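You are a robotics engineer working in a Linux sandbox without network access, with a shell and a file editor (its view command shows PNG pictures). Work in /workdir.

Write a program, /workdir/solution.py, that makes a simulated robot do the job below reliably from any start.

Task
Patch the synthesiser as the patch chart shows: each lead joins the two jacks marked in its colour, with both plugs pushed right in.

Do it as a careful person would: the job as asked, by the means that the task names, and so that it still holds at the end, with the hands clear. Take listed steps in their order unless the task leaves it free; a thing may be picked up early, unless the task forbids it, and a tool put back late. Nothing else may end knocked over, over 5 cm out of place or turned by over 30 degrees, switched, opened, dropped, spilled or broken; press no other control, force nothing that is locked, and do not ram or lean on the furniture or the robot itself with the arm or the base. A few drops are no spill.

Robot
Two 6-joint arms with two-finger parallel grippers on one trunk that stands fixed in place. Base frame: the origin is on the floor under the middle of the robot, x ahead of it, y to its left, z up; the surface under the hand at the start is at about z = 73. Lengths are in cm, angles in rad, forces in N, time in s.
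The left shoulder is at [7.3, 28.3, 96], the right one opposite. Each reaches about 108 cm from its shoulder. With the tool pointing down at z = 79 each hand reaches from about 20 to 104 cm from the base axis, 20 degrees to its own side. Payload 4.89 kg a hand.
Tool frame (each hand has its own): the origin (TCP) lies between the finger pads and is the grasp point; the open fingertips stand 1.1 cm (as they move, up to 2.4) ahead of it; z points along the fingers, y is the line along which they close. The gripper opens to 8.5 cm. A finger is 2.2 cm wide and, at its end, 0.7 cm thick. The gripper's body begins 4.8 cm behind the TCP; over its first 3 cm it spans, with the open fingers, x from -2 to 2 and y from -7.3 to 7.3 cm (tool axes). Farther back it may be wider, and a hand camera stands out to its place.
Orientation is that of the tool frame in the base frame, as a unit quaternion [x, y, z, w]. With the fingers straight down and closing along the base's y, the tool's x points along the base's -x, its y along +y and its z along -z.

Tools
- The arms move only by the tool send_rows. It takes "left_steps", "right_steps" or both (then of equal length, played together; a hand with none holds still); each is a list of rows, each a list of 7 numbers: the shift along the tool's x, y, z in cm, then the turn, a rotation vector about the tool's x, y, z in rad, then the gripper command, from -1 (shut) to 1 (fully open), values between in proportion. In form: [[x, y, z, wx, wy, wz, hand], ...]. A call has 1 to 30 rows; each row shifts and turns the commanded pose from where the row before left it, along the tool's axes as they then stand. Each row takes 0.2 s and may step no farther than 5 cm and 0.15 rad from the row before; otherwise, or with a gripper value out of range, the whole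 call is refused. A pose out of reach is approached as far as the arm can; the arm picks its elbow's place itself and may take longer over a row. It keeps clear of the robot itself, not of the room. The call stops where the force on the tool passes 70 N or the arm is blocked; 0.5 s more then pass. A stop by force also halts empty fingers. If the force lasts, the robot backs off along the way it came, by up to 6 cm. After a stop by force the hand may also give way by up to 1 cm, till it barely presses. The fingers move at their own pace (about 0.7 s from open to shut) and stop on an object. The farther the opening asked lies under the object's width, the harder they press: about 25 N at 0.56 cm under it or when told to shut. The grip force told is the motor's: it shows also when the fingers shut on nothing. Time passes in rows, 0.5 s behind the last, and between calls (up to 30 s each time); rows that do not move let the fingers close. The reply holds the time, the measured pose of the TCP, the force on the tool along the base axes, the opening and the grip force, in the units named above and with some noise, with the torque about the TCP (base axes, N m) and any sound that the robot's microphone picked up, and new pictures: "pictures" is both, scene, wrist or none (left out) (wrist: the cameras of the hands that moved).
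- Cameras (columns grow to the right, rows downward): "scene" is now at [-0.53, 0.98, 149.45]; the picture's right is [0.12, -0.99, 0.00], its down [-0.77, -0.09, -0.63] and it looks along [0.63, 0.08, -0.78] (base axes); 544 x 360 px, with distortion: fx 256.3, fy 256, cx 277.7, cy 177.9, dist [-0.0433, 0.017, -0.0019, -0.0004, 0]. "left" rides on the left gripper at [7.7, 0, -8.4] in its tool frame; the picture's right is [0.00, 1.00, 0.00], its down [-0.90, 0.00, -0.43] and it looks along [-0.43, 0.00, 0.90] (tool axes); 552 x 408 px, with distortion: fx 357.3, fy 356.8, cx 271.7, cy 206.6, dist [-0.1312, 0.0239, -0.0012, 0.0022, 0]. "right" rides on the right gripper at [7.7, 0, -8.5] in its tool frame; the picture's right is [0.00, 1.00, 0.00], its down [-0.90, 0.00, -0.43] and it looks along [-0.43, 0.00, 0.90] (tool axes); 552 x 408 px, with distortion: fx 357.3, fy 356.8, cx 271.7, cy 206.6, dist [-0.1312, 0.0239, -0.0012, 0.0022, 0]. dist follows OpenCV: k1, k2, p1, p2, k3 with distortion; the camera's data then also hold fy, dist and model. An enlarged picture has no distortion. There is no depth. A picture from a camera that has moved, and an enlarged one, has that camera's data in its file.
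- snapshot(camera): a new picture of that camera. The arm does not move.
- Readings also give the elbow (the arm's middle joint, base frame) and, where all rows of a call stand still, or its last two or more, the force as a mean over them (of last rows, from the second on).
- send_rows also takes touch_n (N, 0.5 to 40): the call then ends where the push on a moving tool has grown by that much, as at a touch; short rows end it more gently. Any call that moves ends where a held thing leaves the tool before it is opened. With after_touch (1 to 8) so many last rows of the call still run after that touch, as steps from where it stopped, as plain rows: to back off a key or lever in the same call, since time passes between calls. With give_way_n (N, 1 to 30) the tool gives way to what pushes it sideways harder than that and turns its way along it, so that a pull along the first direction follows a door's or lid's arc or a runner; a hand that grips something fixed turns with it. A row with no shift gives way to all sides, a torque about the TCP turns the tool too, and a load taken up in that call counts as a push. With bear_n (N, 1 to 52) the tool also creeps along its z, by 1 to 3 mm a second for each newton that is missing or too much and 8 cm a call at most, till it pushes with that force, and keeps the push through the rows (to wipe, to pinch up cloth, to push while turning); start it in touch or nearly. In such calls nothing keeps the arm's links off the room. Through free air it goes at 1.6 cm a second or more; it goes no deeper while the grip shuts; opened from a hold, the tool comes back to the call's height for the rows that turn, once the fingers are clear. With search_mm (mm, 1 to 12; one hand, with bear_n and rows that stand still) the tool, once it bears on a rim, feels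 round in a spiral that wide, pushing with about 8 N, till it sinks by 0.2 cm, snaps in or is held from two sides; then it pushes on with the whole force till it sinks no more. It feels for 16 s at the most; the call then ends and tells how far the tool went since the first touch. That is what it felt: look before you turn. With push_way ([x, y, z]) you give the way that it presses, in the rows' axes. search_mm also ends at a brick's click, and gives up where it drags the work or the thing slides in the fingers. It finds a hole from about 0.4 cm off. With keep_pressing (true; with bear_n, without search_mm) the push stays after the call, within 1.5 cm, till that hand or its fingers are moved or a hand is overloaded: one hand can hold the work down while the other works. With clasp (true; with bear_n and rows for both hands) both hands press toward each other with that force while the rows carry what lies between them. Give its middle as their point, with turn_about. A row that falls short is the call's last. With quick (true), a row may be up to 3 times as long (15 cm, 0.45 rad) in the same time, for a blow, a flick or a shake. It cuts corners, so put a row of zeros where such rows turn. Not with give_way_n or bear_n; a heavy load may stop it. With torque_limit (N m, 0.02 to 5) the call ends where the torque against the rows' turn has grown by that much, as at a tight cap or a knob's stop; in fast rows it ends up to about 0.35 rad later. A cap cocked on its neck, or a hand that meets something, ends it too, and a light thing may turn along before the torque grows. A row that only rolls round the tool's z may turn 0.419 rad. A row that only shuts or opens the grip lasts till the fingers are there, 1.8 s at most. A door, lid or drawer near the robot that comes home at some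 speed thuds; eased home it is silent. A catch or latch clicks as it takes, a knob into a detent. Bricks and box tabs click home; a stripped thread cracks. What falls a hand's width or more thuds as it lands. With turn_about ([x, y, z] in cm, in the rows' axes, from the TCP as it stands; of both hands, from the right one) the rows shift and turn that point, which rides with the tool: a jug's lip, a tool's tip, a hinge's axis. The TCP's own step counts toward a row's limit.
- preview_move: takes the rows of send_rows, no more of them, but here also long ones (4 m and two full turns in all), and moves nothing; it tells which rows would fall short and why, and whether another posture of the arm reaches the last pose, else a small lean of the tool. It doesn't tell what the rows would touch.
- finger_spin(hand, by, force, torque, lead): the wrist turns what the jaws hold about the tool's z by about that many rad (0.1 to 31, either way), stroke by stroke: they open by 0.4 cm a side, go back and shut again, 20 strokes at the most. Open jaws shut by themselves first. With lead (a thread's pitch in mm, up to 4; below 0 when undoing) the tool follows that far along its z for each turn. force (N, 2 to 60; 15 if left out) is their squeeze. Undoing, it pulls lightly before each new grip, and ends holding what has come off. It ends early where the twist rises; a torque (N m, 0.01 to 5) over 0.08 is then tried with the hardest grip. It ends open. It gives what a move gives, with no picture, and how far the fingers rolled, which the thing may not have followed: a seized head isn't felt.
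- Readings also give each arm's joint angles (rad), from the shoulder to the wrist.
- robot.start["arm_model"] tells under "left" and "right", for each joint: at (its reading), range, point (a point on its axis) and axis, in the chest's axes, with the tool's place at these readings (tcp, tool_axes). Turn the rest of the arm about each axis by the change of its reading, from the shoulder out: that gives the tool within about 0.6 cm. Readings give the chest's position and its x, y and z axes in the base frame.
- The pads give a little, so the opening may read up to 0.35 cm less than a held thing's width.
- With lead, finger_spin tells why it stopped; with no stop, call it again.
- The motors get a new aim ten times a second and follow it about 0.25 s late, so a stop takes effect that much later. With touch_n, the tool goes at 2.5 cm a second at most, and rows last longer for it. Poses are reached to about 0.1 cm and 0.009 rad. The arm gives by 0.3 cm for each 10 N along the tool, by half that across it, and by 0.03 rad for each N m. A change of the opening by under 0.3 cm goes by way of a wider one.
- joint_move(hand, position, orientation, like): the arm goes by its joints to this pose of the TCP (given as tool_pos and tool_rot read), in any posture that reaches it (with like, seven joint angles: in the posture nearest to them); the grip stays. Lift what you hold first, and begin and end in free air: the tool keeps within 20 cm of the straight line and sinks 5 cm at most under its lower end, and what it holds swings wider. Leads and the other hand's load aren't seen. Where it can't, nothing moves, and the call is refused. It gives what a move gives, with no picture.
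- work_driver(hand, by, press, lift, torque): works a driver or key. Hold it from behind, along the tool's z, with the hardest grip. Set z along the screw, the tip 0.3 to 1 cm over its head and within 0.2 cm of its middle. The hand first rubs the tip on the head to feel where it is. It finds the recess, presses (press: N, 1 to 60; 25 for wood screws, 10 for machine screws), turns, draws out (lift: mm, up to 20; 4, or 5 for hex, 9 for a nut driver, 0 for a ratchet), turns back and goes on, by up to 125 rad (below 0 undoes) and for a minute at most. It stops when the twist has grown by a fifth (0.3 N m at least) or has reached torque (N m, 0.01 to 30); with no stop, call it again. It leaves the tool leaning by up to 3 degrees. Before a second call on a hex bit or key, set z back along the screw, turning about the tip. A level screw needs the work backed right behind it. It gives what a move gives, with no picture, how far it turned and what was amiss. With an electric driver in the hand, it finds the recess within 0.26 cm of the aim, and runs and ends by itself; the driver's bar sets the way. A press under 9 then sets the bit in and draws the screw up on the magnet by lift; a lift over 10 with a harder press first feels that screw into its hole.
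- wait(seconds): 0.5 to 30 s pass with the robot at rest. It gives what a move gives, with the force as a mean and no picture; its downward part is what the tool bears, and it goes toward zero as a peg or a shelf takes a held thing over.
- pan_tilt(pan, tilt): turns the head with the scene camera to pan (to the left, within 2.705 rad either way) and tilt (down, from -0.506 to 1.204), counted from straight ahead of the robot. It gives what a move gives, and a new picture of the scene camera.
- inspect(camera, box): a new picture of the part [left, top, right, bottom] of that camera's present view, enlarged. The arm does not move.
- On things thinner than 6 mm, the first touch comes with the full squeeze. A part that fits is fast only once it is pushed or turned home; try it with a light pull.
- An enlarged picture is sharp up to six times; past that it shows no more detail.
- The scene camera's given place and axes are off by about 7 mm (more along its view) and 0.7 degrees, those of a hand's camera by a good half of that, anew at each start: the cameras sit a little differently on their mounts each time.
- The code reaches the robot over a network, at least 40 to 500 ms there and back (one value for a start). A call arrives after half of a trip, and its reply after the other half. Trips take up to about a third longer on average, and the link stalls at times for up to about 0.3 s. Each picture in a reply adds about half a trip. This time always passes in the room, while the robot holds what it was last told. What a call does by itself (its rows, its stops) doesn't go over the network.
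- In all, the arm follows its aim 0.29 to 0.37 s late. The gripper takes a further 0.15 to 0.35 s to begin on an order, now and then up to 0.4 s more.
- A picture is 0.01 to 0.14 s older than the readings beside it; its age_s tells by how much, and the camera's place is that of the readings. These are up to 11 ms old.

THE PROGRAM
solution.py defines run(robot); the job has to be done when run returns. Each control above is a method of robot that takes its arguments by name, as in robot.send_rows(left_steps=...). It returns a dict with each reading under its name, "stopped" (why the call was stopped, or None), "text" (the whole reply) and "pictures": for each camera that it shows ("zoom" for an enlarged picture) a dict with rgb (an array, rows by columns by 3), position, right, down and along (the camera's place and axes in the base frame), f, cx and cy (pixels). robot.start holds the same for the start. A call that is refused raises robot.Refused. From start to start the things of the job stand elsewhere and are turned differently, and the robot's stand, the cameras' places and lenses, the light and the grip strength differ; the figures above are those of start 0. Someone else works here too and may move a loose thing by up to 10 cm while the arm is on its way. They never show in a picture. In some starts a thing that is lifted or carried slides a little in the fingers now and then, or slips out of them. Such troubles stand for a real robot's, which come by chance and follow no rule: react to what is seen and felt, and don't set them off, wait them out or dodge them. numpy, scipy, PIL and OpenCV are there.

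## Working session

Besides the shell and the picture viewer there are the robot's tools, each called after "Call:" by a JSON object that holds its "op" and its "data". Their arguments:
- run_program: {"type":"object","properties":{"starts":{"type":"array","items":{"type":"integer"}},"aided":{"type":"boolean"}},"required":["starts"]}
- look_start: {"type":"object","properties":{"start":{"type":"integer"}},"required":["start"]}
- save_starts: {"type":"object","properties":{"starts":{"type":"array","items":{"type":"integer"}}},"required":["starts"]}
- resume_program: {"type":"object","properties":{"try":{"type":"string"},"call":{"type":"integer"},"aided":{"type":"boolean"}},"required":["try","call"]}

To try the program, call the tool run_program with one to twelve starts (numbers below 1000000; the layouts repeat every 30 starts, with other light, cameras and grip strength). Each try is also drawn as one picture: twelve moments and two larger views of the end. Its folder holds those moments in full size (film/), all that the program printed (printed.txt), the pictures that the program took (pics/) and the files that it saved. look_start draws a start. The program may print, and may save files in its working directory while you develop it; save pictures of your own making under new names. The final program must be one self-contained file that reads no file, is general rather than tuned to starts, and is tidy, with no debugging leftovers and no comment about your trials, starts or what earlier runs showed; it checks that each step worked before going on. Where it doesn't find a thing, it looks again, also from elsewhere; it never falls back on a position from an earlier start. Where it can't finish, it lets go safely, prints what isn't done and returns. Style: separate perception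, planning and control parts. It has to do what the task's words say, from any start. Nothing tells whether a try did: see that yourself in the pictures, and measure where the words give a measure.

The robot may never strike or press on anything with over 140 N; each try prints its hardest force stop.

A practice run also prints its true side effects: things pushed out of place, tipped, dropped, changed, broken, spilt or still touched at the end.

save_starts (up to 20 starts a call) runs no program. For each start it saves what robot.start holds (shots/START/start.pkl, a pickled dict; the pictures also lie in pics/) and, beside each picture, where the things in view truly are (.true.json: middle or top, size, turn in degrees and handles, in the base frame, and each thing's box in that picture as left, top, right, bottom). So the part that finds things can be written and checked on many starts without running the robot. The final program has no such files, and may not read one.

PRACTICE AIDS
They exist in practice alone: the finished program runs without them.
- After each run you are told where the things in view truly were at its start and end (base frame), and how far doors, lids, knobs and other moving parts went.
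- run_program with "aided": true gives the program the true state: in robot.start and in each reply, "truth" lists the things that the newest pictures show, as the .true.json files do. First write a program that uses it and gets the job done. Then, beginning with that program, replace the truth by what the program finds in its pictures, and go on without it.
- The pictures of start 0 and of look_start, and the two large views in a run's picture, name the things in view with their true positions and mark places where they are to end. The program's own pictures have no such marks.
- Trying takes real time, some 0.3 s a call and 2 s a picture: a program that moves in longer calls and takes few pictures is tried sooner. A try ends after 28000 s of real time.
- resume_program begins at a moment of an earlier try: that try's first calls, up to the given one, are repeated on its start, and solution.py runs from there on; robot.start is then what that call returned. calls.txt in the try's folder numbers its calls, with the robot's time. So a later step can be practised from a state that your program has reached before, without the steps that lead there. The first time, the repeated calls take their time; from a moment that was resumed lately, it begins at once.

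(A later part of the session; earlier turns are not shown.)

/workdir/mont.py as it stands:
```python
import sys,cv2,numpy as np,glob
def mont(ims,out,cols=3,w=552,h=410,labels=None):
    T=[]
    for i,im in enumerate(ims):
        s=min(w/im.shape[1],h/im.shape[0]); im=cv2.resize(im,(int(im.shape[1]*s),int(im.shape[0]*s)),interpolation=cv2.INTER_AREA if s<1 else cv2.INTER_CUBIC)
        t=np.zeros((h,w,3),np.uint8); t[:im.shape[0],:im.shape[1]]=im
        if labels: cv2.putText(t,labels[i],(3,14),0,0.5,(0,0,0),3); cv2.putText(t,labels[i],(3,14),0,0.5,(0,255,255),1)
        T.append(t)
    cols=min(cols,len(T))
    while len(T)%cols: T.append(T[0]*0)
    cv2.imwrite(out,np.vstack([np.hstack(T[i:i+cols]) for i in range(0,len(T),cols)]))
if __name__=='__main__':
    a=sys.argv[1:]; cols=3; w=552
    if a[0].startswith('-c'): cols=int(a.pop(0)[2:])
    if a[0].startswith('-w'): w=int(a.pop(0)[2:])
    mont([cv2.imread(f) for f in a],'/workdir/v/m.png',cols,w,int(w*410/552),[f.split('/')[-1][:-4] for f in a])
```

Call:
{"op": "run_program", "data": {"starts": [86,87,88,89,90,91,92,93,94,95,96,97], "aided": false}}

```text
start 86: the program ran to its end; ended at 596 s after 386 calls; force stops 0; side effects: none; picture: runs/034_start86/film.png
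truly, at the start (base frame, cm): red patch lead middle [71.8, 25.3, 73.2]; red patch plug middle [88.2, 25.3, 73.5], turned -99.0 degrees; yellow patch lead middle [67.6, 10.4, 73.2]; yellow patch plug middle [84.0, 10.1, 73.5], turned 90.0 degrees; blue patch lead middle [71.2, -12.4, 73.2]; blue patch plug middle [54.8, -13.0, 73.5], turned 95.0 degrees; blue patch plug middle [87.6, -11.8, 73.5], turned -140.0 degrees; green patch lead middle [74.1, -25.1, 73.2]; green patch plug middle [57.8, -27.3, 73.5], turned 98.0 degrees; green patch plug middle [90.3, -24.6, 73.5], turned -100.0 degrees; purple patch lead middle [73.4, -25.1, 73.4]; purple patch plug middle [58.1, -19.4, 73.5], turned 72.0 degrees; purple patch plug middle [88.0, -32.5, 73.5], turned -124.0 degrees; extra long block middle [76.8, 43.5, 78.2], turned -95.0 degrees; synthesiser oscillator knob middle [73.9, 10.2, 78.7], turned to 0.0 degrees (shut 0.0, open 280.0); medium block middle [84.8, 43.5, 75.7], turned -84.0 degrees
truly, at the end (base frame, cm): red patch lead middle [72.8, 6.7, 86.9]; red patch plug middle [69.6, 9.5, 79.1], turned -107.0 degrees; red patch plug middle [69.2, 4.7, 79.1], turned -91.0 degrees; yellow patch lead middle [66.2, -3.6, 87.0]; yellow patch plug middle [67.7, -12.4, 79.1], turned 95.0 degrees; yellow patch plug middle [64.8, 5.1, 79.1], turned 80.0 degrees; blue patch lead middle [66.6, 0.4, 87.9]; blue patch plug middle [68.9, 1.3, 79.1], turned -148.0 degrees; blue patch plug middle [64.1, -2.9, 79.1], turned -80.0 degrees; green patch lead middle [70.7, 2.6, 85.6]; green patch plug middle [68.1, -7.8, 79.1], turned 103.0 degrees; green patch plug middle [69.9, 12.9, 79.1], turned 67.0 degrees; purple patch lead middle [67.3, 4.0, 86.9]; purple patch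 plug middle [65.5, 13.3, 79.1], turned -111.0 degrees; purple patch plug middle [68.5, -3.2, 79.1], turned -50.0 degrees; extra long block middle [76.8, 43.5, 78.2], turned -95.0 degrees
truly, parts that move: synthesiser oscillator knob turns from 0 (shut) to 280 (open) degrees: 0 at the start, 0 to 0 on the way, 0 at the end; synthesiser filter knob turns from 0 (shut) to 280 (open) degrees: 140 at the start, 140 to 140 on the way, 140 at the end; synthesiser envelope knob turns from 0 (shut) to 280 (open) degrees: 0 at the start, 0 to 0 on the way, 0 at the end; synthesiser modulator knob turns from 0 (shut) to 280 (open) degrees: 140 at the start, 140 to 140 on the way, 140 at the end; synthesiser amplifier knob turns from 0 (shut) to 280 (open) degrees: 0 at the start, 0 to 0 on the way, 0 at the end

start 87: the program ran to its end; ended at 672 s after 368 calls; force stops 0; side effects: none; picture: runs/034_start87/film.png
truly, at the start (base frame, cm): red patch lead middle [61.5, 23.2, 73.2]; red patch plug middle [45.1, 24.0, 73.5], turned 90.0 degrees; red patch plug middle [77.8, 22.4, 73.5], turned -102.0 degrees; yellow patch lead middle [62.8, 15.9, 73.2]; yellow patch plug middle [46.4, 15.7, 73.5], turned -95.0 degrees; yellow patch plug middle [79.2, 16.2, 73.5], turned 93.0 degrees; blue patch lead middle [65.3, -21.9, 73.2]; blue patch plug middle [49.0, -22.6, 73.5], turned 95.0 degrees; blue patch plug middle [81.7, -21.2, 73.5], turned -135.0 degrees; green patch lead middle [65.8, -30.0, 73.2]; green patch plug middle [49.8, -26.4, 73.5], turned 81.0 degrees; green patch plug middle [81.8, -33.9, 73.5], turned -104.0 degrees; purple patch lead middle [62.3, -31.9, 73.4]; purple patch plug middle [46.1, -34.7, 73.5], turned -81.0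 degrees; purple patch plug middle [78.1, -27.7, 73.5], turned 106.0 degrees; synthesiser amplifier knob middle [64.0, -14.1, 78.7], turned to 0.0 degrees (shut 0.0, open 280.0)
truly, at the end (base frame, cm): red patch lead middle [65.4, 10.1, 85.2]; red patch plug middle [63.1, 3.7, 79.1], turned -90.0 degrees; red patch plug middle [64.1, 8.4, 79.1], turned -151.0 degrees; yellow patch lead middle [60.9, -4.1, 86.5]; yellow patch plug middle [59.7, -13.2, 79.1], turned 98.0 degrees; yellow patch plug middle [58.8, 4.6, 79.1], turned 71.0 degrees; blue patch lead middle [62.0, -3.1, 87.1]; blue patch plug middle [57.2, -3.3, 79.1], turned 91.0 degrees; blue patch plug middle [62.5, 0.4, 79.1], turned 74.0 degrees; green patch lead middle [64.2, 1.5, 85.8]; green patch plug middle [60.7, -8.7, 79.1], turned 96.0 degrees; green patch plug middle [64.7, 11.7, 79.1], turned 66.0 degrees; purple patch lead middle [63.8, 4.4, 86.1]; purple patch plug middle [61.6, -4.2, 79.1], turned 94.0 degrees; purple patch plug middle [60.4, 12.6, 79.1], turned 67.0 degrees; extra long block middle [66.8, 43.5, 78.2], turned -95.0 degrees
truly, parts that move: synthesiser amplifier knob turns from 0 (shut) to 280 (open) degrees: 0 at the start, 0 to 0 on the way, 0 at the end; synthesiser oscillator knob turns from 0 (shut) to 280 (open) degrees: 0 at the start, 0 to 0 on the way, 0 at the end; synthesiser filter knob turns from 0 (shut) to 280 (open) degrees: 140 at the start, 140 to 140 on the way, 140 at the end; synthesiser modulator knob turns from 0 (shut) to 280 (open) degrees: 140 at the start, 140 to 140 on the way, 140 at the end; synthesiser envelope knob turns from 0 (shut) to 280 (open) degrees: 0 at the start, 0 to 0 on the way, 0 at the end

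start 88: the program ran to its end; ended at 620 s after 353 calls; force stops 0; side effects: none; picture: runs/034_start88/film.png
truly, at the start (base frame, cm): red patch lead middle [72.9, 30.7, 73.2]; red patch plug middle [56.7, 33.0, 73.5], turned 89.0 degrees; red patch plug middle [88.9, 27.1, 73.5], turned -104.0 degrees; yellow patch lead middle [71.1, 31.1, 73.5]; yellow patch plug middle [54.9, 28.9, 73.5], turned -84.0 degrees; yellow patch plug middle [86.9, 35.3, 73.5], turned 107.0 degrees; blue patch lead middle [64.4, -11.8, 73.2]; blue patch plug middle [48.1, -13.0, 73.5], turned 97.0 degrees; blue patch plug middle [80.8, -10.5, 73.5], turned -133.0 degrees; green patch lead middle [56.8, -19.4, 73.2]; green patch plug middle [40.5, -20.7, 73.5], turned 98.0 degrees; green patch plug middle [73.2, -18.5, 73.5], turned -88.0 degrees; purple patch lead middle [67.1, -25.0, 73.2]; purple patch plug middle [51.1, -21.3, 73.5], turned -106.0 degrees; purple patch plug middle [83.1, -28.4, 73.5], turned 80.0 degrees; synthesiser amplifier knob middle [57.7, -5.5, 78.7], turned to 0.0 degrees (shut 0.0, open 280.0)
truly, at the end (base frame, cm): red patch lead middle [59.6, 13.7, 86.7]; red patch plug middle [56.6, 16.9, 79.1], turned -123.0 degrees; red patch plug middle [55.9, 12.1, 79.1], turned -32.0 degrees; yellow patch lead middle [54.0, 3.9, 86.6]; yellow patch plug middle [51.6, 12.8, 79.1], turned -13.0 degrees; yellow patch plug middle [53.5, -4.9, 79.1], turned -88.0 degrees; blue patch lead middle [55.6, 4.9, 86.5]; blue patch plug middle [50.4, 4.8, 79.1], turned 110.0 degrees; blue patch plug middle [55.4, 8.8, 79.1], turned 75.0 degrees; green patch lead middle [57.3, 10.0, 85.6]; green patch plug middle [54.1, -0.3, 79.1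], turned 100.0 degrees; green patch plug middle [57.1, 20.2, 79.1], turned 63.0 degrees; purple patch lead middle [56.7, 13.0, 85.9]; purple patch plug middle [54.8, 4.2, 79.1], turned 102.0 degrees; purple patch plug middle [52.8, 20.9, 79.1], turned 85.0 degrees; extra long block middle [66.8, 53.5, 78.2], turned -95.0 degrees
truly, parts that move: synthesiser amplifier knob turns from 0 (shut) to 280 (open) degrees: 0 at the start, 0 to 0 on the way, 0 at the end; synthesiser modulator knob turns from 0 (shut) to 280 (open) degrees: 140 at the start, 140 to 140 on the way, 140 at the end; synthesiser oscillator knob turns from 0 (shut) to 280 (open) degrees: 0 at the start, 0 to 0 on the way, 0 at the end; synthesiser filter knob turns from 0 (shut) to 280 (open) degrees: 140 at the start, 140 to 140 on the way, 140 at the end; synthesiser envelope knob turns from 0 (shut) to 280 (open) degrees: 0 at the start, 0 to 0 on the way, 0 at the end

start 89: the program ran to its end; ended at 583 s after 350 calls; force stops 0; side effects: none; picture: runs/034_start89/film.png
truly, at the start (base frame, cm): red patch lead middle [73.9, 28.6, 73.5]; red patch plug middle [59.0, 35.3, 73.5], turned -115.0 degrees; red patch plug middle [89.6, 23.8, 73.5], turned 76.0 degrees; yellow patch lead middle [72.6, 29.6, 73.2]; yellow patch plug middle [56.2, 29.1, 73.5], turned -93.0 degrees; yellow patch plug middle [89.0, 29.3, 73.5], turned 86.0 degrees; blue patch lead middle [73.7, -12.8, 73.2]; blue patch plug middle [57.3, -13.8, 73.5], turned 96.0 degrees; blue patch plug middle [90.1, -11.9, 73.5], turned -134.0 degrees; green patch lead middle [69.3, -17.8, 73.2]; green patch plug middle [52.9, -17.8, 73.5], turned 92.0 degrees; green patch plug middle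 [85.7, -17.8, 73.5], turned -93.0 degrees; purple patch lead middle [67.4, -21.8, 73.2]; purple patch plug middle [51.1, -22.5, 73.5], turned -90.0 degrees; purple patch plug middle [83.8, -21.0, 73.5], turned 94.0 degrees; synthesiser oscillator knob middle [68.3, 18.6, 78.7], turned to 0.0 degrees (shut 0.0, open 280.0)
truly, at the end (base frame, cm): red patch lead middle [67.0, 15.3, 86.7]; red patch plug middle [63.9, 17.3, 79.1], turned 169.0 degrees; red patch plug middle [63.4, 12.5, 79.1], turned 0.0 degrees; yellow patch lead middle [63.5, 4.4, 85.4]; yellow patch plug middle [59.0, 12.9, 79.1], turned -15.0 degrees; yellow patch plug middle [62.0, -4.6, 79.1], turned 165.0 degrees; blue patch lead middle [62.1, 3.2, 85.6]; blue patch plug middle [63.1, 9.1, 79.1], turned 77.0 degrees; blue patch plug middle [58.4, 4.9, 79.1], turned 130.0 degrees; green patch lead middle [64.9, 10.4, 85.7]; green patch plug middle [62.4, -0.1, 79.1], turned 105.0 degrees; green patch plug middle [64.1, 20.7, 79.1], turned 76.0 degrees; purple patch lead middle [63.9, 13.4, 86.1]; purple patch plug middle [62.8, 4.5, 79.1], turned 101.0 degrees; purple patch plug middle [59.8, 21.0, 79.1], turned 75.0 degrees; extra long block middle [76.8, 53.5, 78.2], turned -95.0 degrees
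truly, parts that move: synthesiser oscillator knob turns from 0 (shut) to 280 (open) degrees: 0 at the start, 0 to 0 on the way, 0 at the end; synthesiser amplifier knob turns from 0 (shut) to 280 (open) degrees: 0 at the start, 0 to 0 on the way, 0 at the end; synthesiser modulator knob turns from 0 (shut) to 280 (open) degrees: 140 at the start, 140 to 140 on the way, 140 at the end; synthesiser filter knob turns from 0 (shut) to 280 (open) degrees: 140 at the start, 140 to 140 on the way, 140 at the end; synthesiser envelope knob turns from 0 (shut) to 280 (open) degrees: 0 at the start, 0 to 0 on the way, 0 at the end

start 90: the program ran to its end; ended at 721 s after 391 calls; force stops 0; side effects: none; picture: runs/034_start90/film.png
truly, at the start (base frame, cm): red patch lead middle [74.2, 32.0, 73.2]; red patch plug middle [58.1, 30.0, 73.5], turned 93.0 degrees; red patch plug middle [90.4, 34.3, 73.5], turned -122.0 degrees; yellow patch lead middle [69.1, 31.2, 73.4]; yellow patch plug middle [53.1, 34.8, 73.5], turned -103.0 degrees; yellow patch plug middle [85.3, 29.0, 73.5], turned 87.0 degrees; blue patch lead middle [75.1, -19.7, 73.5]; blue patch plug middle [67.3, -32.7, 74.2], turned 26.0 degrees; blue patch plug middle [89.3, -14.7, 73.5], turned 89.0 degrees; green patch lead middle [61.9, -11.9, 73.2]; green patch plug middle [46.3, -16.9, 73.5], turned 109.0 degrees; green patch plug middle [77.5, -7.0, 73.5], turned -75.0 degrees; purple patch lead middle [77.2, -21.5, 73.2]; purple patch plug middle [61.0, -24.3, 73.5], turned -83.0 degrees; purple patch plug middle [93.3, -18.6, 73.5], turned 102.0 degrees; synthesiser oscillator knob middle [63.6, 20.3, 78.7], turned to 0.0 degrees (shut 0.0, open 280.0)
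truly, at the end (base frame, cm): red patch lead middle [60.5, 20.4, 85.6]; red patch plug middle [59.0, 14.0, 79.1], turned -83.0 degrees; red patch plug middle [59.2, 18.8, 79.1], turned -148.0 degrees; yellow patch lead middle [58.9, 5.5, 85.9]; yellow patch plug middle [54.6, 14.2, 79.1], turned 61.0 degrees; yellow patch plug middle [58.3, -3.2, 79.1], turned 101.0 degrees; blue patch lead middle [59.7, 7.3, 86.4]; blue patch plug middle [54.3, 6.2, 79.1], turned 88.0 degrees; blue patch plug middle [58.9, 10.6, 79.1], turned 92.0 degrees; green patch lead middle [60.5, 11.9, 85.6]; green patch plug middle [58.5, 1.4, 79.1], turned 115.0 degrees; green patch plug middle [59.4, 22.2, 79.1], turned 73.0 degrees; purple patch lead middle [59.7, 14.9, 85.9]; purple patch plug middle [58.7, 6.0, 79.1], turned 103.0 degrees; purple patch plug middle [55.0, 22.4, 79.1], turned 85.0 degrees; extra long block middle [71.8, 53.5, 78.2], turned -95.0 degrees
truly, parts that move: synthesiser oscillator knob turns from 0 (shut) to 280 (open) degrees: 0 at the start, 0 to 0 on the way, 0 at the end; synthesiser modulator knob turns from 0 (shut) to 280 (open) degrees: 140 at the start, 140 to 140 on the way, 140 at the end; synthesiser amplifier knob turns from 0 (shut) to 280 (open) degrees: 0 at the start, 0 to 0 on the way, 0 at the end; synthesiser envelope knob turns from 0 (shut) to 280 (open) degrees: 0 at the start, 0 to 0 on the way, 0 at the end; synthesiser filter knob turns from 0 (shut) to 280 (open) degrees: 140 at the start, 140 to 140 on the way, 140 at the end
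blue lead: no plug of it is in sight with room around it
blue lead: no plug of it is in sight with room around it

start 91: the program ran to its end; ended at 577 s after 379 calls; force stops 0; side effects: none; picture: runs/034_start91/film.png
truly, at the start (base frame, cm): red patch lead middle [69.9, 23.0, 73.2]; red patch plug middle [53.5, 23.3, 73.5], turned 92.0 degrees; red patch plug middle [86.3, 22.7, 73.5], turned -100.0 degrees; yellow patch lead middle [74.1, 18.4, 73.2]; yellow patch plug middle [57.8, 19.9, 73.5], turned -99.0 degrees; yellow patch plug middle [90.5, 17.0, 73.5], turned 86.0 degrees; blue patch lead middle [73.5, -13.0, 73.4]; blue patch plug middle [66.2, 0.5, 73.5], turned -172.0 degrees; blue patch plug middle [87.1, -21.0, 73.5], turned 71.0 degrees; green patch lead middle [55.2, -32.9, 73.7]; green patch plug middle [51.2, -17.8, 73.5], turned 30.0 degrees; green patch plug middle [50.3, -47.3, 73.6], turned 154.0 degrees; purple patch lead middle [69.0, -28.6, 73.2]; purple patch plug middle [52.8, -31.2, 73.5], turned -82.0 degrees; purple patch plug middle [85.2, -25.9, 73.5], turned 101.0 degrees; synthesiser oscillator knob middle [61.7, 9.3, 78.7], turned to 0.0 degrees (shut 0.0, open 280.0)
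truly, at the end (base frame, cm): red patch lead middle [61.2, 5.2, 86.9]; red patch plug middle [57.7, 7.3, 79.1], turned -95.0 degrees; red patch plug middle [58.2, 2.5, 79.1], turned -72.0 degrees; yellow patch lead middle [59.6, -4.8, 85.4]; yellow patch plug middle [60.1, -14.6, 79.1], turned -76.0 degrees; yellow patch plug middle [53.8, 2.1, 79.1], turned -126.0 degrees; blue patch lead middle [58.5, -7.1, 85.4]; blue patch plug middle [58.6, -0.8, 79.1], turned 42.0 degrees; blue patch plug middle [54.7, -5.9, 79.1], turned -169.0 degrees; green patch lead middle [60.0, 0.8, 85.8]; green patch plug middle [57.3, 10.7, 79.1], turned -77.0 degrees; green patch plug middle [59.6, -10.0, 79.1], turned -99.0 degrees; purple patch lead middle [58.5, 3.4, 86.1]; purple patch plug middle [59.1, -5.4, 79.1], turned 117.0 degrees; purple patch plug middle [52.9, 10.2, 79.1], turned 82.0 degrees; extra long block middle [71.8, 43.5, 78.2], turned -95.0 degrees
truly, parts that move: synthesiser oscillator knob turns from 0 (shut) to 280 (open) degrees: 0 at the start, 0 to 0 on the way, 0 at the end; synthesiser amplifier knob turns from 0 (shut) to 280 (open) degrees: 0 at the start, 0 to 0 on the way, 0 at the end; synthesiser modulator knob turns from 0 (shut) to 280 (open) degrees: 140 at the start, 140 to 140 on the way, 140 at the end; synthesiser filter knob turns from 0 (shut) to 280 (open) degrees: 140 at the start, 140 to 140 on the way, 140 at the end; synthesiser envelope knob turns from 0 (shut) to 280 (open) degrees: 0 at the start, 0 to 0 on the way, 0 at the end

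start 92: the program ran to its end; ended at 639 s after 352 calls; force stops 0; side effects: none; picture: runs/034_start92/film.png
truly, at the start (base frame, cm): red patch lead middle [71.7, 23.9, 73.2]; red patch plug middle [56.4, 28.8, 73.5], turned 69.0 degrees; red patch plug middle [88.0, 22.9, 73.5], turned -90.0 degrees; yellow patch lead middle [63.3, 21.0, 73.2]; yellow patch plug middle [47.0, 22.6, 73.5], turned -102.0 degrees; yellow patch plug middle [79.6, 19.7, 73.5], turned 86.0 degrees; blue patch lead middle [64.7, -22.7, 73.2]; blue patch plug middle [48.3, -22.7, 73.5], turned 93.0 degrees; blue patch plug middle [81.1, -22.7, 73.5], turned -138.0 degrees; green patch lead middle [64.7, -25.5, 73.2]; green patch plug middle [48.3, -25.4, 73.5], turned 91.0 degrees; green patch plug middle [81.1, -25.7, 73.5], turned -93.0 degrees; purple patch lead middle [64.4, -30.8, 73.2]; purple patch plug middle [48.0, -32.3, 73.5], turned -88.0 degrees; purple patch plug middle [80.7, -29.2, 73.5], turned 97.0 degrees; synthesiser oscillator knob middle [65.3, 6.7, 78.7], turned to 0.0 degrees (shut 0.0, open 280.0)
truly, at the end (base frame, cm): red patch lead middle [62.6, 3.2, 87.1]; red patch plug middle [60.7, 6.8, 79.1], turned -125.0 degrees; red patch plug middle [58.8, 2.3, 79.1], turned -109.0 degrees; yellow patch lead middle [55.3, -5.3, 86.3]; yellow patch plug middle [54.8, 4.1, 79.1], turned -123.0 degrees; yellow patch plug middle [52.2, -13.5, 79.1], turned -104.0 degrees; blue patch lead middle [56.7, -4.5, 86.6]; blue patch plug middle [51.7, -3.3, 79.1], turned 84.0 degrees; blue patch plug middle [57.5, -0.8, 79.1], turned 62.0 degrees; green patch lead middle [59.6, -0.1, 85.7]; green patch plug middle [54.0, -9.3, 79.1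], turned 83.0 degrees; green patch plug middle [62.0, 9.9, 79.1], turned 56.0 degrees; purple patch lead middle [59.7, 2.8, 86.0]; purple patch plug middle [55.8, -5.0, 79.1], turned 78.0 degrees; purple patch plug middle [57.9, 11.6, 79.1], turned 60.0 degrees; extra long block middle [66.8, 43.5, 78.2], turned -95.0 degrees
truly, parts that move: synthesiser oscillator knob turns from 0 (shut) to 280 (open) degrees: 0 at the start, 0 to 0 on the way, 0 at the end; synthesiser amplifier knob turns from 0 (shut) to 280 (open) degrees: 0 at the start, 0 to 0 on the way, 0 at the end; synthesiser modulator knob turns from 0 (shut) to 280 (open) degrees: 140 at the start, 140 to 140 on the way, 140 at the end; synthesiser filter knob turns from 0 (shut) to 280 (open) degrees: 140 at the start, 140 to 140 on the way, 140 at the end; synthesiser envelope knob turns from 0 (shut) to 280 (open) degrees: 0 at the start, 0 to 0 on the way, 0 at the end

start 93: the program ran to its end; ended at 564 s after 376 calls; force stops 0; side effects: none; picture: runs/034_start93/film.png
truly, at the start (base frame, cm): red patch lead middle [70.7, 23.6, 73.2]; red patch plug middle [54.3, 23.6, 73.5], turned 93.0 degrees; red patch plug middle [87.1, 23.6, 73.5], turned -99.0 degrees; yellow patch lead middle [78.3, 20.1, 73.2]; yellow patch plug middle [61.9, 20.6, 73.5], turned -95.0 degrees; yellow patch plug middle [94.7, 19.7, 73.5], turned 90.0 degrees; blue patch lead middle [73.9, -11.1, 73.2]; blue patch plug middle [57.6, -12.1, 73.5], turned 96.0 degrees; blue patch plug middle [90.3, -10.1, 73.5], turned -134.0 degrees; green patch lead middle [71.0, -23.1, 73.2]; green patch plug middle [54.7, -21.6, 73.5], turned 86.0 degrees; green patch plug middle [87.3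, -24.8, 73.5], turned -98.0 degrees; purple patch lead middle [73.8, -32.1, 73.2]; purple patch plug middle [57.5, -30.4, 73.5], turned -99.0 degrees; purple patch plug middle [90.1, -33.7, 73.5], turned 86.0 degrees; synthesiser oscillator knob middle [79.3, 8.3, 78.7], turned to 0.0 degrees (shut 0.0, open 280.0)
truly, at the end (base frame, cm): red patch lead middle [77.5, 4.7, 86.9]; red patch plug middle [74.7, 7.8, 79.1], turned -114.0 degrees; red patch plug middle [73.8, 3.0, 79.1], turned -97.0 degrees; yellow patch lead middle [71.3, -5.1, 86.7]; yellow patch plug middle [69.4, 3.9, 79.1], turned -111.0 degrees; yellow patch plug middle [70.5, -13.8, 79.1], turned -91.0 degrees; blue patch lead middle [72.6, -1.7, 87.5]; blue patch plug middle [73.2, -0.3, 79.1], turned -153.0 degrees; blue patch plug middle [68.0, -4.0, 79.1], turned -89.0 degrees; green patch lead middle [75.1, 0.8, 85.6]; green patch plug middle [71.4, -9.3, 79.1], turned 93.0 degrees; green patch plug middle [75.4, 11.1, 79.1], turned 64.0 degrees; purple patch lead middle [73.9, 3.8, 86.4]; purple patch plug middle [72.3, -4.8, 79.1], turned 93.0 degrees; purple patch plug middle [71.0, 12.0, 79.1], turned 70.0 degrees; extra long block middle [76.8, 43.5, 78.2], turned -95.0 degrees
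truly, parts that move: synthesiser oscillator knob turns from 0 (shut) to 280 (open) degrees: 0 at the start, 0 to 0 on the way, 0 at the end; synthesiser amplifier knob turns from 0 (shut) to 280 (open) degrees: 0 at the start, 0 to 0 on the way, 0 at the end; synthesiser modulator knob turns from 0 (shut) to 280 (open) degrees: 140 at the start, 140 to 140 on the way, 140 at the end; synthesiser envelope knob turns from 0 (shut) to 280 (open) degrees: 0 at the start, 0 to 0 on the way, 0 at the end; synthesiser filter knob turns from 0 (shut) to 280 (open) degrees: 140 at the start, 140 to 140 on the way, 140 at the end

start 94: the program ran to its end; ended at 675 s after 375 calls; force stops 0; side effects: none; picture: runs/034_start94/film.png
truly, at the start (base frame, cm): red patch lead middle [89.5, 21.6, 73.2]; red patch plug middle [73.3, 24.2, 73.5], turned 84.0 degrees; red patch plug middle [105.7, 19.0, 73.5], turned -108.0 degrees; yellow patch lead middle [82.0, 12.3, 73.2]; yellow patch plug middle [65.7, 10.3, 73.5], turned -85.0 degrees; yellow patch plug middle [98.2, 14.5, 73.5], turned 99.0 degrees; blue patch lead middle [79.1, -11.3, 73.2]; blue patch plug middle [62.8, -9.4, 73.5], turned 86.0 degrees; blue patch plug middle [95.4, -13.3, 73.5], turned -150.0 degrees; green patch lead middle [78.2, -20.3, 73.2]; green patch plug middle [61.9, -21.9, 73.5], turned 97.0 degrees; green patch plug middle [94.5, -18.8, 73.5], turned -87.0 degrees; purple patch lead middle [82.1, -29.6, 73.2]; purple patch plug middle [65.9, -31.8, 73.5], turned -85.0 degrees; purple patch plug middle [98.4, -27.2, 73.5], turned 100.0 degrees; synthesiser oscillator knob middle [83.6, 10.4, 78.7], turned to 0.0 degrees (shut 0.0, open 280.0)
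truly, at the end (base frame, cm): red patch lead middle [83.1, 6.5, 86.9]; red patch plug middle [79.5, 8.5, 79.1], turned -95.0 degrees; red patch plug middle [80.0, 3.7, 79.1], turned -76.0 degrees; yellow patch lead middle [79.6, -4.7, 86.7]; yellow patch plug middle [82.0, -13.4, 79.1], turned 122.0 degrees; yellow patch plug middle [75.6, 3.2, 79.1], turned 91.0 degrees; blue patch lead middle [80.2, -3.1, 87.8]; blue patch plug middle [80.4, 0.3, 79.1], turned -95.0 degrees; blue patch plug middle [76.6, -4.8, 79.1], turned -86.0 degrees; green patch lead middle [82.0, 2.0, 85.6]; green patch plug middle [81.5, -8.8, 79.1], turned 115.0 degrees; green patch plug middle [79.0, 11.8, 79.1], turned 81.0 degrees; purple patch lead middle [79.7, 4.4, 86.6]; purple patch plug middle [80.9, -4.2, 79.1], turned 112.0 degrees; purple patch plug middle [74.7, 11.3, 79.1], turned 86.0 degrees
truly, parts that move: synthesiser oscillator knob turns from 0 (shut) to 280 (open) degrees: 0 at the start, 0 to 0 on the way, 0 at the end; synthesiser amplifier knob turns from 0 (shut) to 280 (open) degrees: 0 at the start, 0 to 0 on the way, 0 at the end; synthesiser modulator knob turns from 0 (shut) to 280 (open) degrees: 140 at the start, 140 to 140 on the way, 140 at the end; synthesiser envelope knob turns from 0 (shut) to 280 (open) degrees: 0 at the start, 0 to 0 on the way, 0 at the end; synthesiser filter knob turns from 0 (shut) to 280 (open) degrees: 140 at the start, 140 to 140 on the way, 140 at the end

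start 95: the program ran to its end; ended at 757 s after 385 calls; force stops 0; side effects: none; picture: runs/034_start95/film.png
truly, at the start (base frame, cm): red patch lead middle [69.1, 25.0, 73.2]; red patch plug middle [52.8, 27.2, 73.5], turned 85.0 degrees; red patch plug middle [85.3, 22.8, 73.5], turned -107.0 degrees; yellow patch lead middle [54.3, 16.5, 73.2]; yellow patch plug middle [38.6, 21.5, 73.5], turned -110.0 degrees; yellow patch plug middle [69.9, 11.4, 73.5], turned 74.0 degrees; blue patch lead middle [53.6, -14.4, 73.2]; blue patch plug middle [37.5, -11.3, 73.5], turned 87.0 degrees; blue patch plug middle [69.7, -17.7, 73.5], turned -140.0 degrees; green patch lead middle [55.9, -16.8, 73.4]; green patch plug middle [39.8, -20.1, 73.5], turned 100.0 degrees; green patch plug middle [72.1, -14.3, 73.5], turned -82.0 degrees; purple patch lead middle [57.2, -27.7, 73.2]; purple patch plug middle [41.2, -24.2, 73.5], turned -105.0 degrees; purple patch plug middle [73.3, -31.1, 73.5], turned 79.0 degrees; synthesiser oscillator knob middle [58.8, 13.0, 78.7], turned to 0.0 degrees (shut 0.0, open 280.0)
truly, at the end (base frame, cm): red patch lead middle [57.1, 9.2, 87.2]; red patch plug middle [54.5, 12.0, 79.1], turned -106.0 degrees; red patch plug middle [53.8, 7.2, 79.1], turned -89.0 degrees; yellow patch lead middle [50.2, -1.2, 86.8]; yellow patch plug middle [51.5, -9.8, 79.1], turned 128.0 degrees; yellow patch plug middle [49.4, 7.8, 79.1], turned 60.0 degrees; blue patch lead middle [52.0, 2.6, 87.8]; blue patch plug middle [53.3, 3.8, 79.1], turned -170.0 degrees; blue patch plug middle [48.3, -0.1, 79.1], turned -5.0 degrees; green patch lead middle [54.9, 5.3, 85.7]; green patch plug middle [52.1, -5.3, 79.1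], turned 133.0 degrees; green patch plug middle [54.9, 15.3, 79.1], turned -2.0 degrees; purple patch lead middle [53.7, 8.1, 86.5]; purple patch plug middle [52.7, -0.7, 79.1], turned 98.0 degrees; purple patch plug middle [50.5, 15.9, 79.1], turned 91.0 degrees; extra long block middle [61.8, 48.5, 78.2], turned -95.0 degrees
truly, parts that move: synthesiser oscillator knob turns from 0 (shut) to 280 (open) degrees: 0 at the start, 0 to 0 on the way, 0 at the end; synthesiser amplifier knob turns from 0 (shut) to 280 (open) degrees: 0 at the start, 0 to 0 on the way, 0 at the end; synthesiser filter knob turns from 0 (shut) to 280 (open) degrees: 140 at the start, 140 to 140 on the way, 140 at the end; synthesiser modulator knob turns from 0 (shut) to 280 (open) degrees: 140 at the start, 140 to 140 on the way, 140 at the end; synthesiser envelope knob turns from 0 (shut) to 280 (open) degrees: 0 at the start, 0 to 0 on the way, 0 at the end

start 96: the program ran to its end; ended at 595 s after 387 calls; force stops 0; side effects: none; picture: runs/034_start96/film.png
truly, at the start (base frame, cm): red patch lead middle [65.5, 15.2, 73.3]; red patch plug middle [49.9, 10.4, 73.5], turned -78.0 degrees; red patch plug middle [81.0, 20.0, 73.5], turned 102.0 degrees; yellow patch lead middle [64.0, 15.0, 73.3]; yellow patch plug middle [47.7, 17.1, 73.5], turned -97.0 degrees; yellow patch plug middle [80.2, 12.9, 73.5], turned 85.0 degrees; blue patch lead middle [69.6, -15.9, 73.2]; blue patch plug middle [53.3, -15.2, 73.5], turned 90.0 degrees; blue patch plug middle [86.0, -16.6, 73.5], turned -140.0 degrees; green patch lead middle [62.6, -26.5, 73.2]; green patch plug middle [46.2, -25.7, 73.5], turned 85.0 degrees; green patch plug middle [78.9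, -27.5, 73.5], turned -97.0 degrees; purple patch lead middle [69.5, -27.9, 73.4]; purple patch plug middle [53.5, -23.9, 73.5], turned -99.0 degrees; purple patch plug middle [85.4, -31.6, 73.5], turned 79.0 degrees; synthesiser oscillator knob middle [67.8, 16.3, 78.7], turned to 0.0 degrees (shut 0.0, open 280.0)
truly, at the end (base frame, cm): red patch lead middle [67.7, 12.0, 86.3]; red patch plug middle [64.2, 9.5, 79.1], turned 100.0 degrees; red patch plug middle [63.8, 14.3, 79.1], turned 94.0 degrees; yellow patch lead middle [63.4, 1.1, 86.6]; yellow patch plug middle [65.6, -7.6, 79.1], turned -72.0 degrees; yellow patch plug middle [59.8, 9.2, 79.1], turned -68.0 degrees; blue patch lead middle [65.0, 2.7, 86.9]; blue patch plug middle [60.5, 1.2, 79.1], turned 128.0 degrees; blue patch plug middle [64.5, 6.1, 79.1], turned 90.0 degrees; green patch lead middle [66.0, 7.7, 85.7]; green patch plug middle [65.2, -3.0, 79.1], turned 115.0 degrees; green patch plug middle [63.6, 17.7, 79.1], turned 68.0 degrees; purple patch lead middle [64.7, 10.4, 86.0]; purple patch plug middle [64.8, 1.5, 79.1], turned 119.0 degrees; purple patch plug middle [59.2, 17.4, 79.1], turned 75.0 degrees; extra long block middle [71.8, 48.5, 78.2], turned -95.0 degrees
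truly, parts that move: synthesiser oscillator knob turns from 0 (shut) to 280 (open) degrees: 0 at the start, 0 to 0 on the way, 0 at the end; synthesiser amplifier knob turns from 0 (shut) to 280 (open) degrees: 0 at the start, 0 to 0 on the way, 0 at the end; synthesiser modulator knob turns from 0 (shut) to 280 (open) degrees: 140 at the start, 140 to 140 on the way, 140 at the end; synthesiser filter knob turns from 0 (shut) to 280 (open) degrees: 140 at the start, 140 to 140 on the way, 140 at the end; synthesiser envelope knob turns from 0 (shut) to 280 (open) degrees: 0 at the start, 0 to 0 on the way, 0 at the end

start 97: the program ran to its end; ended at 566 s after 356 calls; force stops 0; side effects: none; picture: runs/034_start97/film.png
truly, at the start (base frame, cm): red patch lead middle [70.4, 35.4, 73.2]; red patch plug middle [54.0, 35.1, 73.5], turned 94.0 degrees; red patch plug middle [86.8, 35.6, 73.5], turned -98.0 degrees; yellow patch lead middle [72.1, 27.4, 73.2]; yellow patch plug middle [55.9, 29.6, 73.5], turned -101.0 degrees; yellow patch plug middle [88.4, 25.2, 73.5], turned 84.0 degrees; blue patch lead middle [69.2, -16.9, 73.3]; blue patch plug middle [54.3, -10.5, 73.5], turned -104.0 degrees; blue patch plug middle [83.2, -25.5, 73.5], turned 59.0 degrees; green patch lead middle [70.3, -16.1, 73.2]; green patch plug middle [53.9, -16.6, 73.5], turned 92.0 degrees; green patch plug middle [86.6, -14.7, 73.5], turned -86.0 degrees; purple patch lead middle [83.4, -19.2, 73.3]; purple patch plug middle [67.6, -23.4, 73.5], turned -80.0 degrees; red t-shirt middle [73.9, -39.7, 74.0]; extra long block middle [76.8, 53.5, 78.2], turned -95.0 degrees
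truly, at the end (base frame, cm): red patch lead middle [74.9, 15.1, 87.0]; red patch plug middle [72.1, 18.0, 79.1], turned -103.0 degrees; red patch plug middle [71.5, 13.2, 79.1], turned -97.0 degrees; yellow patch lead middle [69.8, 4.9, 86.6]; yellow patch plug middle [67.2, 13.7, 79.1], turned -101.0 degrees; yellow patch plug middle [69.5, -3.9, 79.1], turned -97.0 degrees; blue patch lead middle [71.3, 7.1, 87.1]; blue patch plug middle [66.2, 5.8, 79.1], turned -66.0 degrees; blue patch plug middle [71.1, 9.9, 79.1], turned -119.0 degrees; green patch lead middle [72.9, 11.1, 85.7]; green patch plug middle [70.1, 0.7, 79.1], turned 96.0 degrees; green patch plug middle [72.4, 21.4, 79.1], turned 71.0 degrees; purple patch lead middle [72.2, 13.9, 86.2]; purple patch plug middle [70.6, 5.3, 79.1], turned -11.0 degrees; purple patch plug middle [68.1, 21.9, 79.1], turned -174.0 degrees; extra long block middle [76.8, 53.5, 78.2], turned -95.0 degrees
truly, parts that move: synthesiser amplifier knob turns from 0 (shut) to 280 (open) degrees: 0 at the start, 0 to 0 on the way, 0 at the end; synthesiser oscillator knob turns from 0 (shut) to 280 (open) degrees: 0 at the start, 0 to 0 on the way, 0 at the end; synthesiser modulator knob turns from 0 (shut) to 280 (open) degrees: 140 at the start, 140 to 140 on the way, 140 at the end; synthesiser filter knob turns from 0 (shut) to 280 (open) degrees: 140 at the start, 140 to 140 on the way, 140 at the end; synthesiser envelope knob turns from 0 (shut) to 280 (open) degrees: 0 at the start, 0 to 0 on the way, 0 at the end
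```

```bash
cd /workdir; python3 mont.py -c6 -w300 $(for d in runs/033_* runs/034_*; do ls $d/pics/*_right.png | sort -t/ -k4 -n | tail -1; done); cp v/m.png v/ends.png; ls runs/034_start90/pics | grep png | sort -n | sed -n 78,118p | tr '\n' ' '
```

```text
263_left.png 265_right.png 267_left.png 270_right.png 271_left.png 274_right.png 276_left.png 278_right.png 280_left.png 282_right.png 284_left.png 287_right.png 288_left.png 291_right.png 293_zoom.png 304_left.png 305_zoom.png 307_zoom.png 309_zoom.png 319_right.png 320_zoom.png 322_zoom.png 324_zoom.png 330_left.png 333_left.png 334_zoom.png 335_zoom.png 339_zoom.png 343_right.png 345_right.png 346_zoom.png 347_zoom.png 353_zoom.png 357_left.png 359_zoom.png 369_right.png 370_zoom.png 372_zoom.png 374_zoom.png 383_left.png 384_zoom.png 
```

View /workdir/v/ends.png

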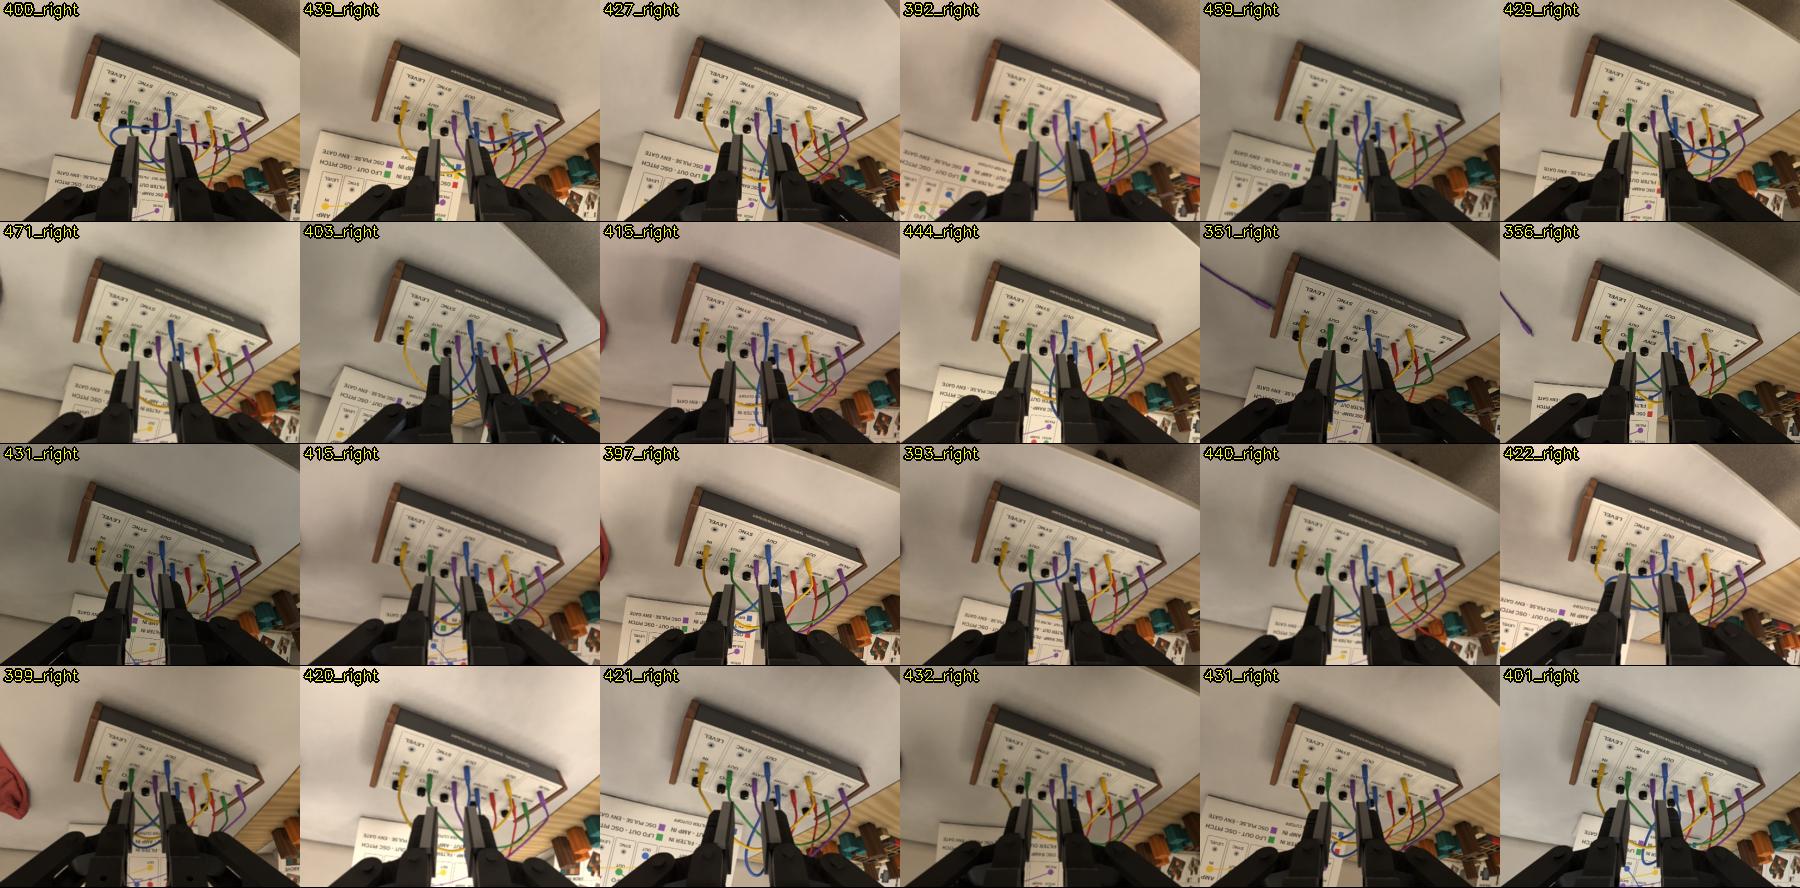

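```bash
cd /workdir && P=runs/034_start90/pics; ls $P | grep png | sort -n | sed -n 72,79p | tr '\n' ' '; python3 mont.py -c3 -w552 $(ls $P/*_right.png | awk -F/ '{split($NF,a,"_"); if (a[1]+0>=255 && a[1]+0<=291) print}') $P/293_zoom.png; sed -n 1,100p src/d_plug.py
```

```text
249_zoom.png 253_right.png 254_left.png 257_right.png 259_left.png 261_right.png 263_left.png 265_right.png 

# ======================================================================================
# Perception: plugs and cables
# ======================================================================================

def plug_cover(along, aside, slant, softness):
    """How much of a plug's coloured part lies on a line of sight that passes its axis at this
    place and distance. Slant is the cotangent of the angle between the line and the axis."""
    def inside(depth):
        return 0.5 + 0.5 * np.tanh(depth / softness)

    bulge = slant * np.sqrt(np.maximum(BARREL_RADIUS ** 2 - aside ** 2, 0.0) + 1e-3)
    barrel = inside(BARREL_RADIUS - aside) * inside(bulge - along) * inside(along + BARREL_LENGTH + bulge)
    radius = np.interp(-along, [BARREL_LENGTH, PLUG_LENGTH, PLUG_LENGTH + 0.1], [*SLEEVE_RADII, CABLE_RADIUS])
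    return np.maximum(barrel, inside(radius - aside) * inside(-along - BARREL_LENGTH / 2))


def spot_plugs(view, colour, plane, half_size, turns):
    """Plugs that seem to lie in a plane, best first, each with its score. Turns (degrees, from
    the plane's first axis) are the ways in which the pin may point."""
    step = 0.16
    area, window = grid(*half_size, step), grid(2.7, 2.7, step)
    plan = np.multiply(*view.resample(view.likeness[colour], plane.at(area)))
    plan = cv2.copyMakeBorder(plan, *[len(window) // 2] * 4, cv2.BORDER_CONSTANT)
    best, best_turn = np.zeros(area.shape[:2], np.float32), np.zeros(area.shape[:2])
    for degrees in turns:
        along, aside, _ = np.moveaxis(window @ turned(UP, degrees), -1, 0)
        along, aside = along - BARREL_LENGTH / 2, np.abs(aside)
        region = ((aside < 1.1) & (along < 1.0) & (along > -PLUG_LENGTH - 0.2)).astype(np.float32)
        cover = plug_cover(along, aside, 0.0, 0.15).astype(np.float32) * region
        scores = (2 * cv2.matchTemplate(plan, cover, cv2.TM_CCORR)
                  / (cv2.matchTemplate(plan ** 2, region, cv2.TM_CCORR) + np.sum(cover ** 2)))
        best_turn[scores > best] = degrees
        best = np.maximum(best, scores)
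    found = []
    while len(found) < 4 and best.max() > 0.86:
        spot = np.unravel_index(np.argmax(best), best.shape)
        axis = plane.axes @ turned(UP, best_turn[spot])[:, 0]
        found.append((best[spot], Plug(plane.at(area[spot]) + axis * BARREL_LENGTH / 2, axis)))
        best[np.linalg.norm(area - area[spot], axis=-1) < 3.0] = 0.0
    return found


class Outline:
    """The lines of sight around a plug in one view, with how much of its colour each shows.
    Where it is held, dark parts of the picture may be fingers in front of it and tell nothing."""

    def __init__(self, view, colour, plug, softness, held):
        scale, length = view.pixels_per_cm(plug.middle), PLUG_LENGTH + (0.6 if held else -0.1)
        ends = view.pixel([plug.along(0.7), plug.along(-length)])
        margin, stride = (BARREL_RADIUS + 0.2 + 3 * softness) * scale, max(int(softness * scale * 0.8), 1)
        low = np.clip(ends.min(0) - margin, 0, view.size).astype(int)
        high = np.clip(ends.max(0) + margin, 0, view.size).astype(int)
        columns, rows = np.mgrid[low[0]:high[0]:stride, low[1]:high[1]:stride].reshape(2, -1)
        self.eye, self.rays = view.camera.origin, view.ray(np.column_stack([columns, rows]))
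        self.rays /= np.linalg.norm(self.rays, axis=1, keepdims=True)
        self.softness = max(softness, 1.2 / scale)
        along, aside, _ = self._passes(plug)
        usable = (along > -length) & (along < 0.7 + softness) & (aside < margin / scale)
        usable &= view.coloured(but=colour)[rows, columns] < 0.4
        seen = blur(view.likeness[colour], max(0.8 * softness * scale, 0.3))[rows, columns]
        if held and usable.any():
            shade = view.rgb[rows, columns].mean(1)
            usable &= (shade > 0.7 * np.percentile(shade[usable], 97)) | (seen > 0.6)
        self.rays, self.seen = self.rays[usable], seen[usable]

    def _passes(self, plug):
        normal, offset = np.cross(plug.axis, self.rays), self.eye - plug.shoulder
        cosine, sine = self.rays @ plug.axis, np.linalg.norm(normal, axis=1)
        along = (offset @ plug.axis - cosine * (self.rays @ offset)) / sine ** 2
        return along, np.abs(normal @ offset) / sine, np.abs(cosine) / sine

    def cover(self, plug):
        return plug_cover(*self._passes(plug), self.softness)

    def agreement(self, plug):
        cover = self.cover(plug)
        return 2 * cover @ self.seen / (cover @ cover + self.seen @ self.seen + 1.0)


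def fit_plug(views, colour, guess, shift_spread, tilt_spread, axes=np.eye(3), held=False):
    """The plug near a guess that fits its outline in all views, and how well (up to 1) it fits
    each. The spreads (in cm; as slopes) tell how good the guess is along the three axes."""
    sideways = np.linalg.svd(guess.axis[None])[2][1:]

    def plug_at(x):
        axis = unit(guess.axis + x[3:] @ sideways)
        return Plug(guess.middle + x[:3] + axis * BARREL_LENGTH / 2, axis)

    def misses(x):
        plug = plug_at(x)
        return np.concatenate([(outline.cover(plug) - outline.seen) / 0.3 for outline in outlines]
                              + [3 * x[:3] @ axes / shift_spread, 3 * (plug.axis - guess.axis) @ axes / tilt_spread])

    x = np.zeros(5)
    for softness in (0.3, 0.12, 0.05):
        outlines = [Outline(view, colour, plug_at(x), softness, held) for view in views]
        x = least_squares(misses, x, loss=robust_but_for_last(6), x_scale=[1, 1, 1, 0.5, 0.5], max_nfev=15,
                          xtol=1e-3).x
```

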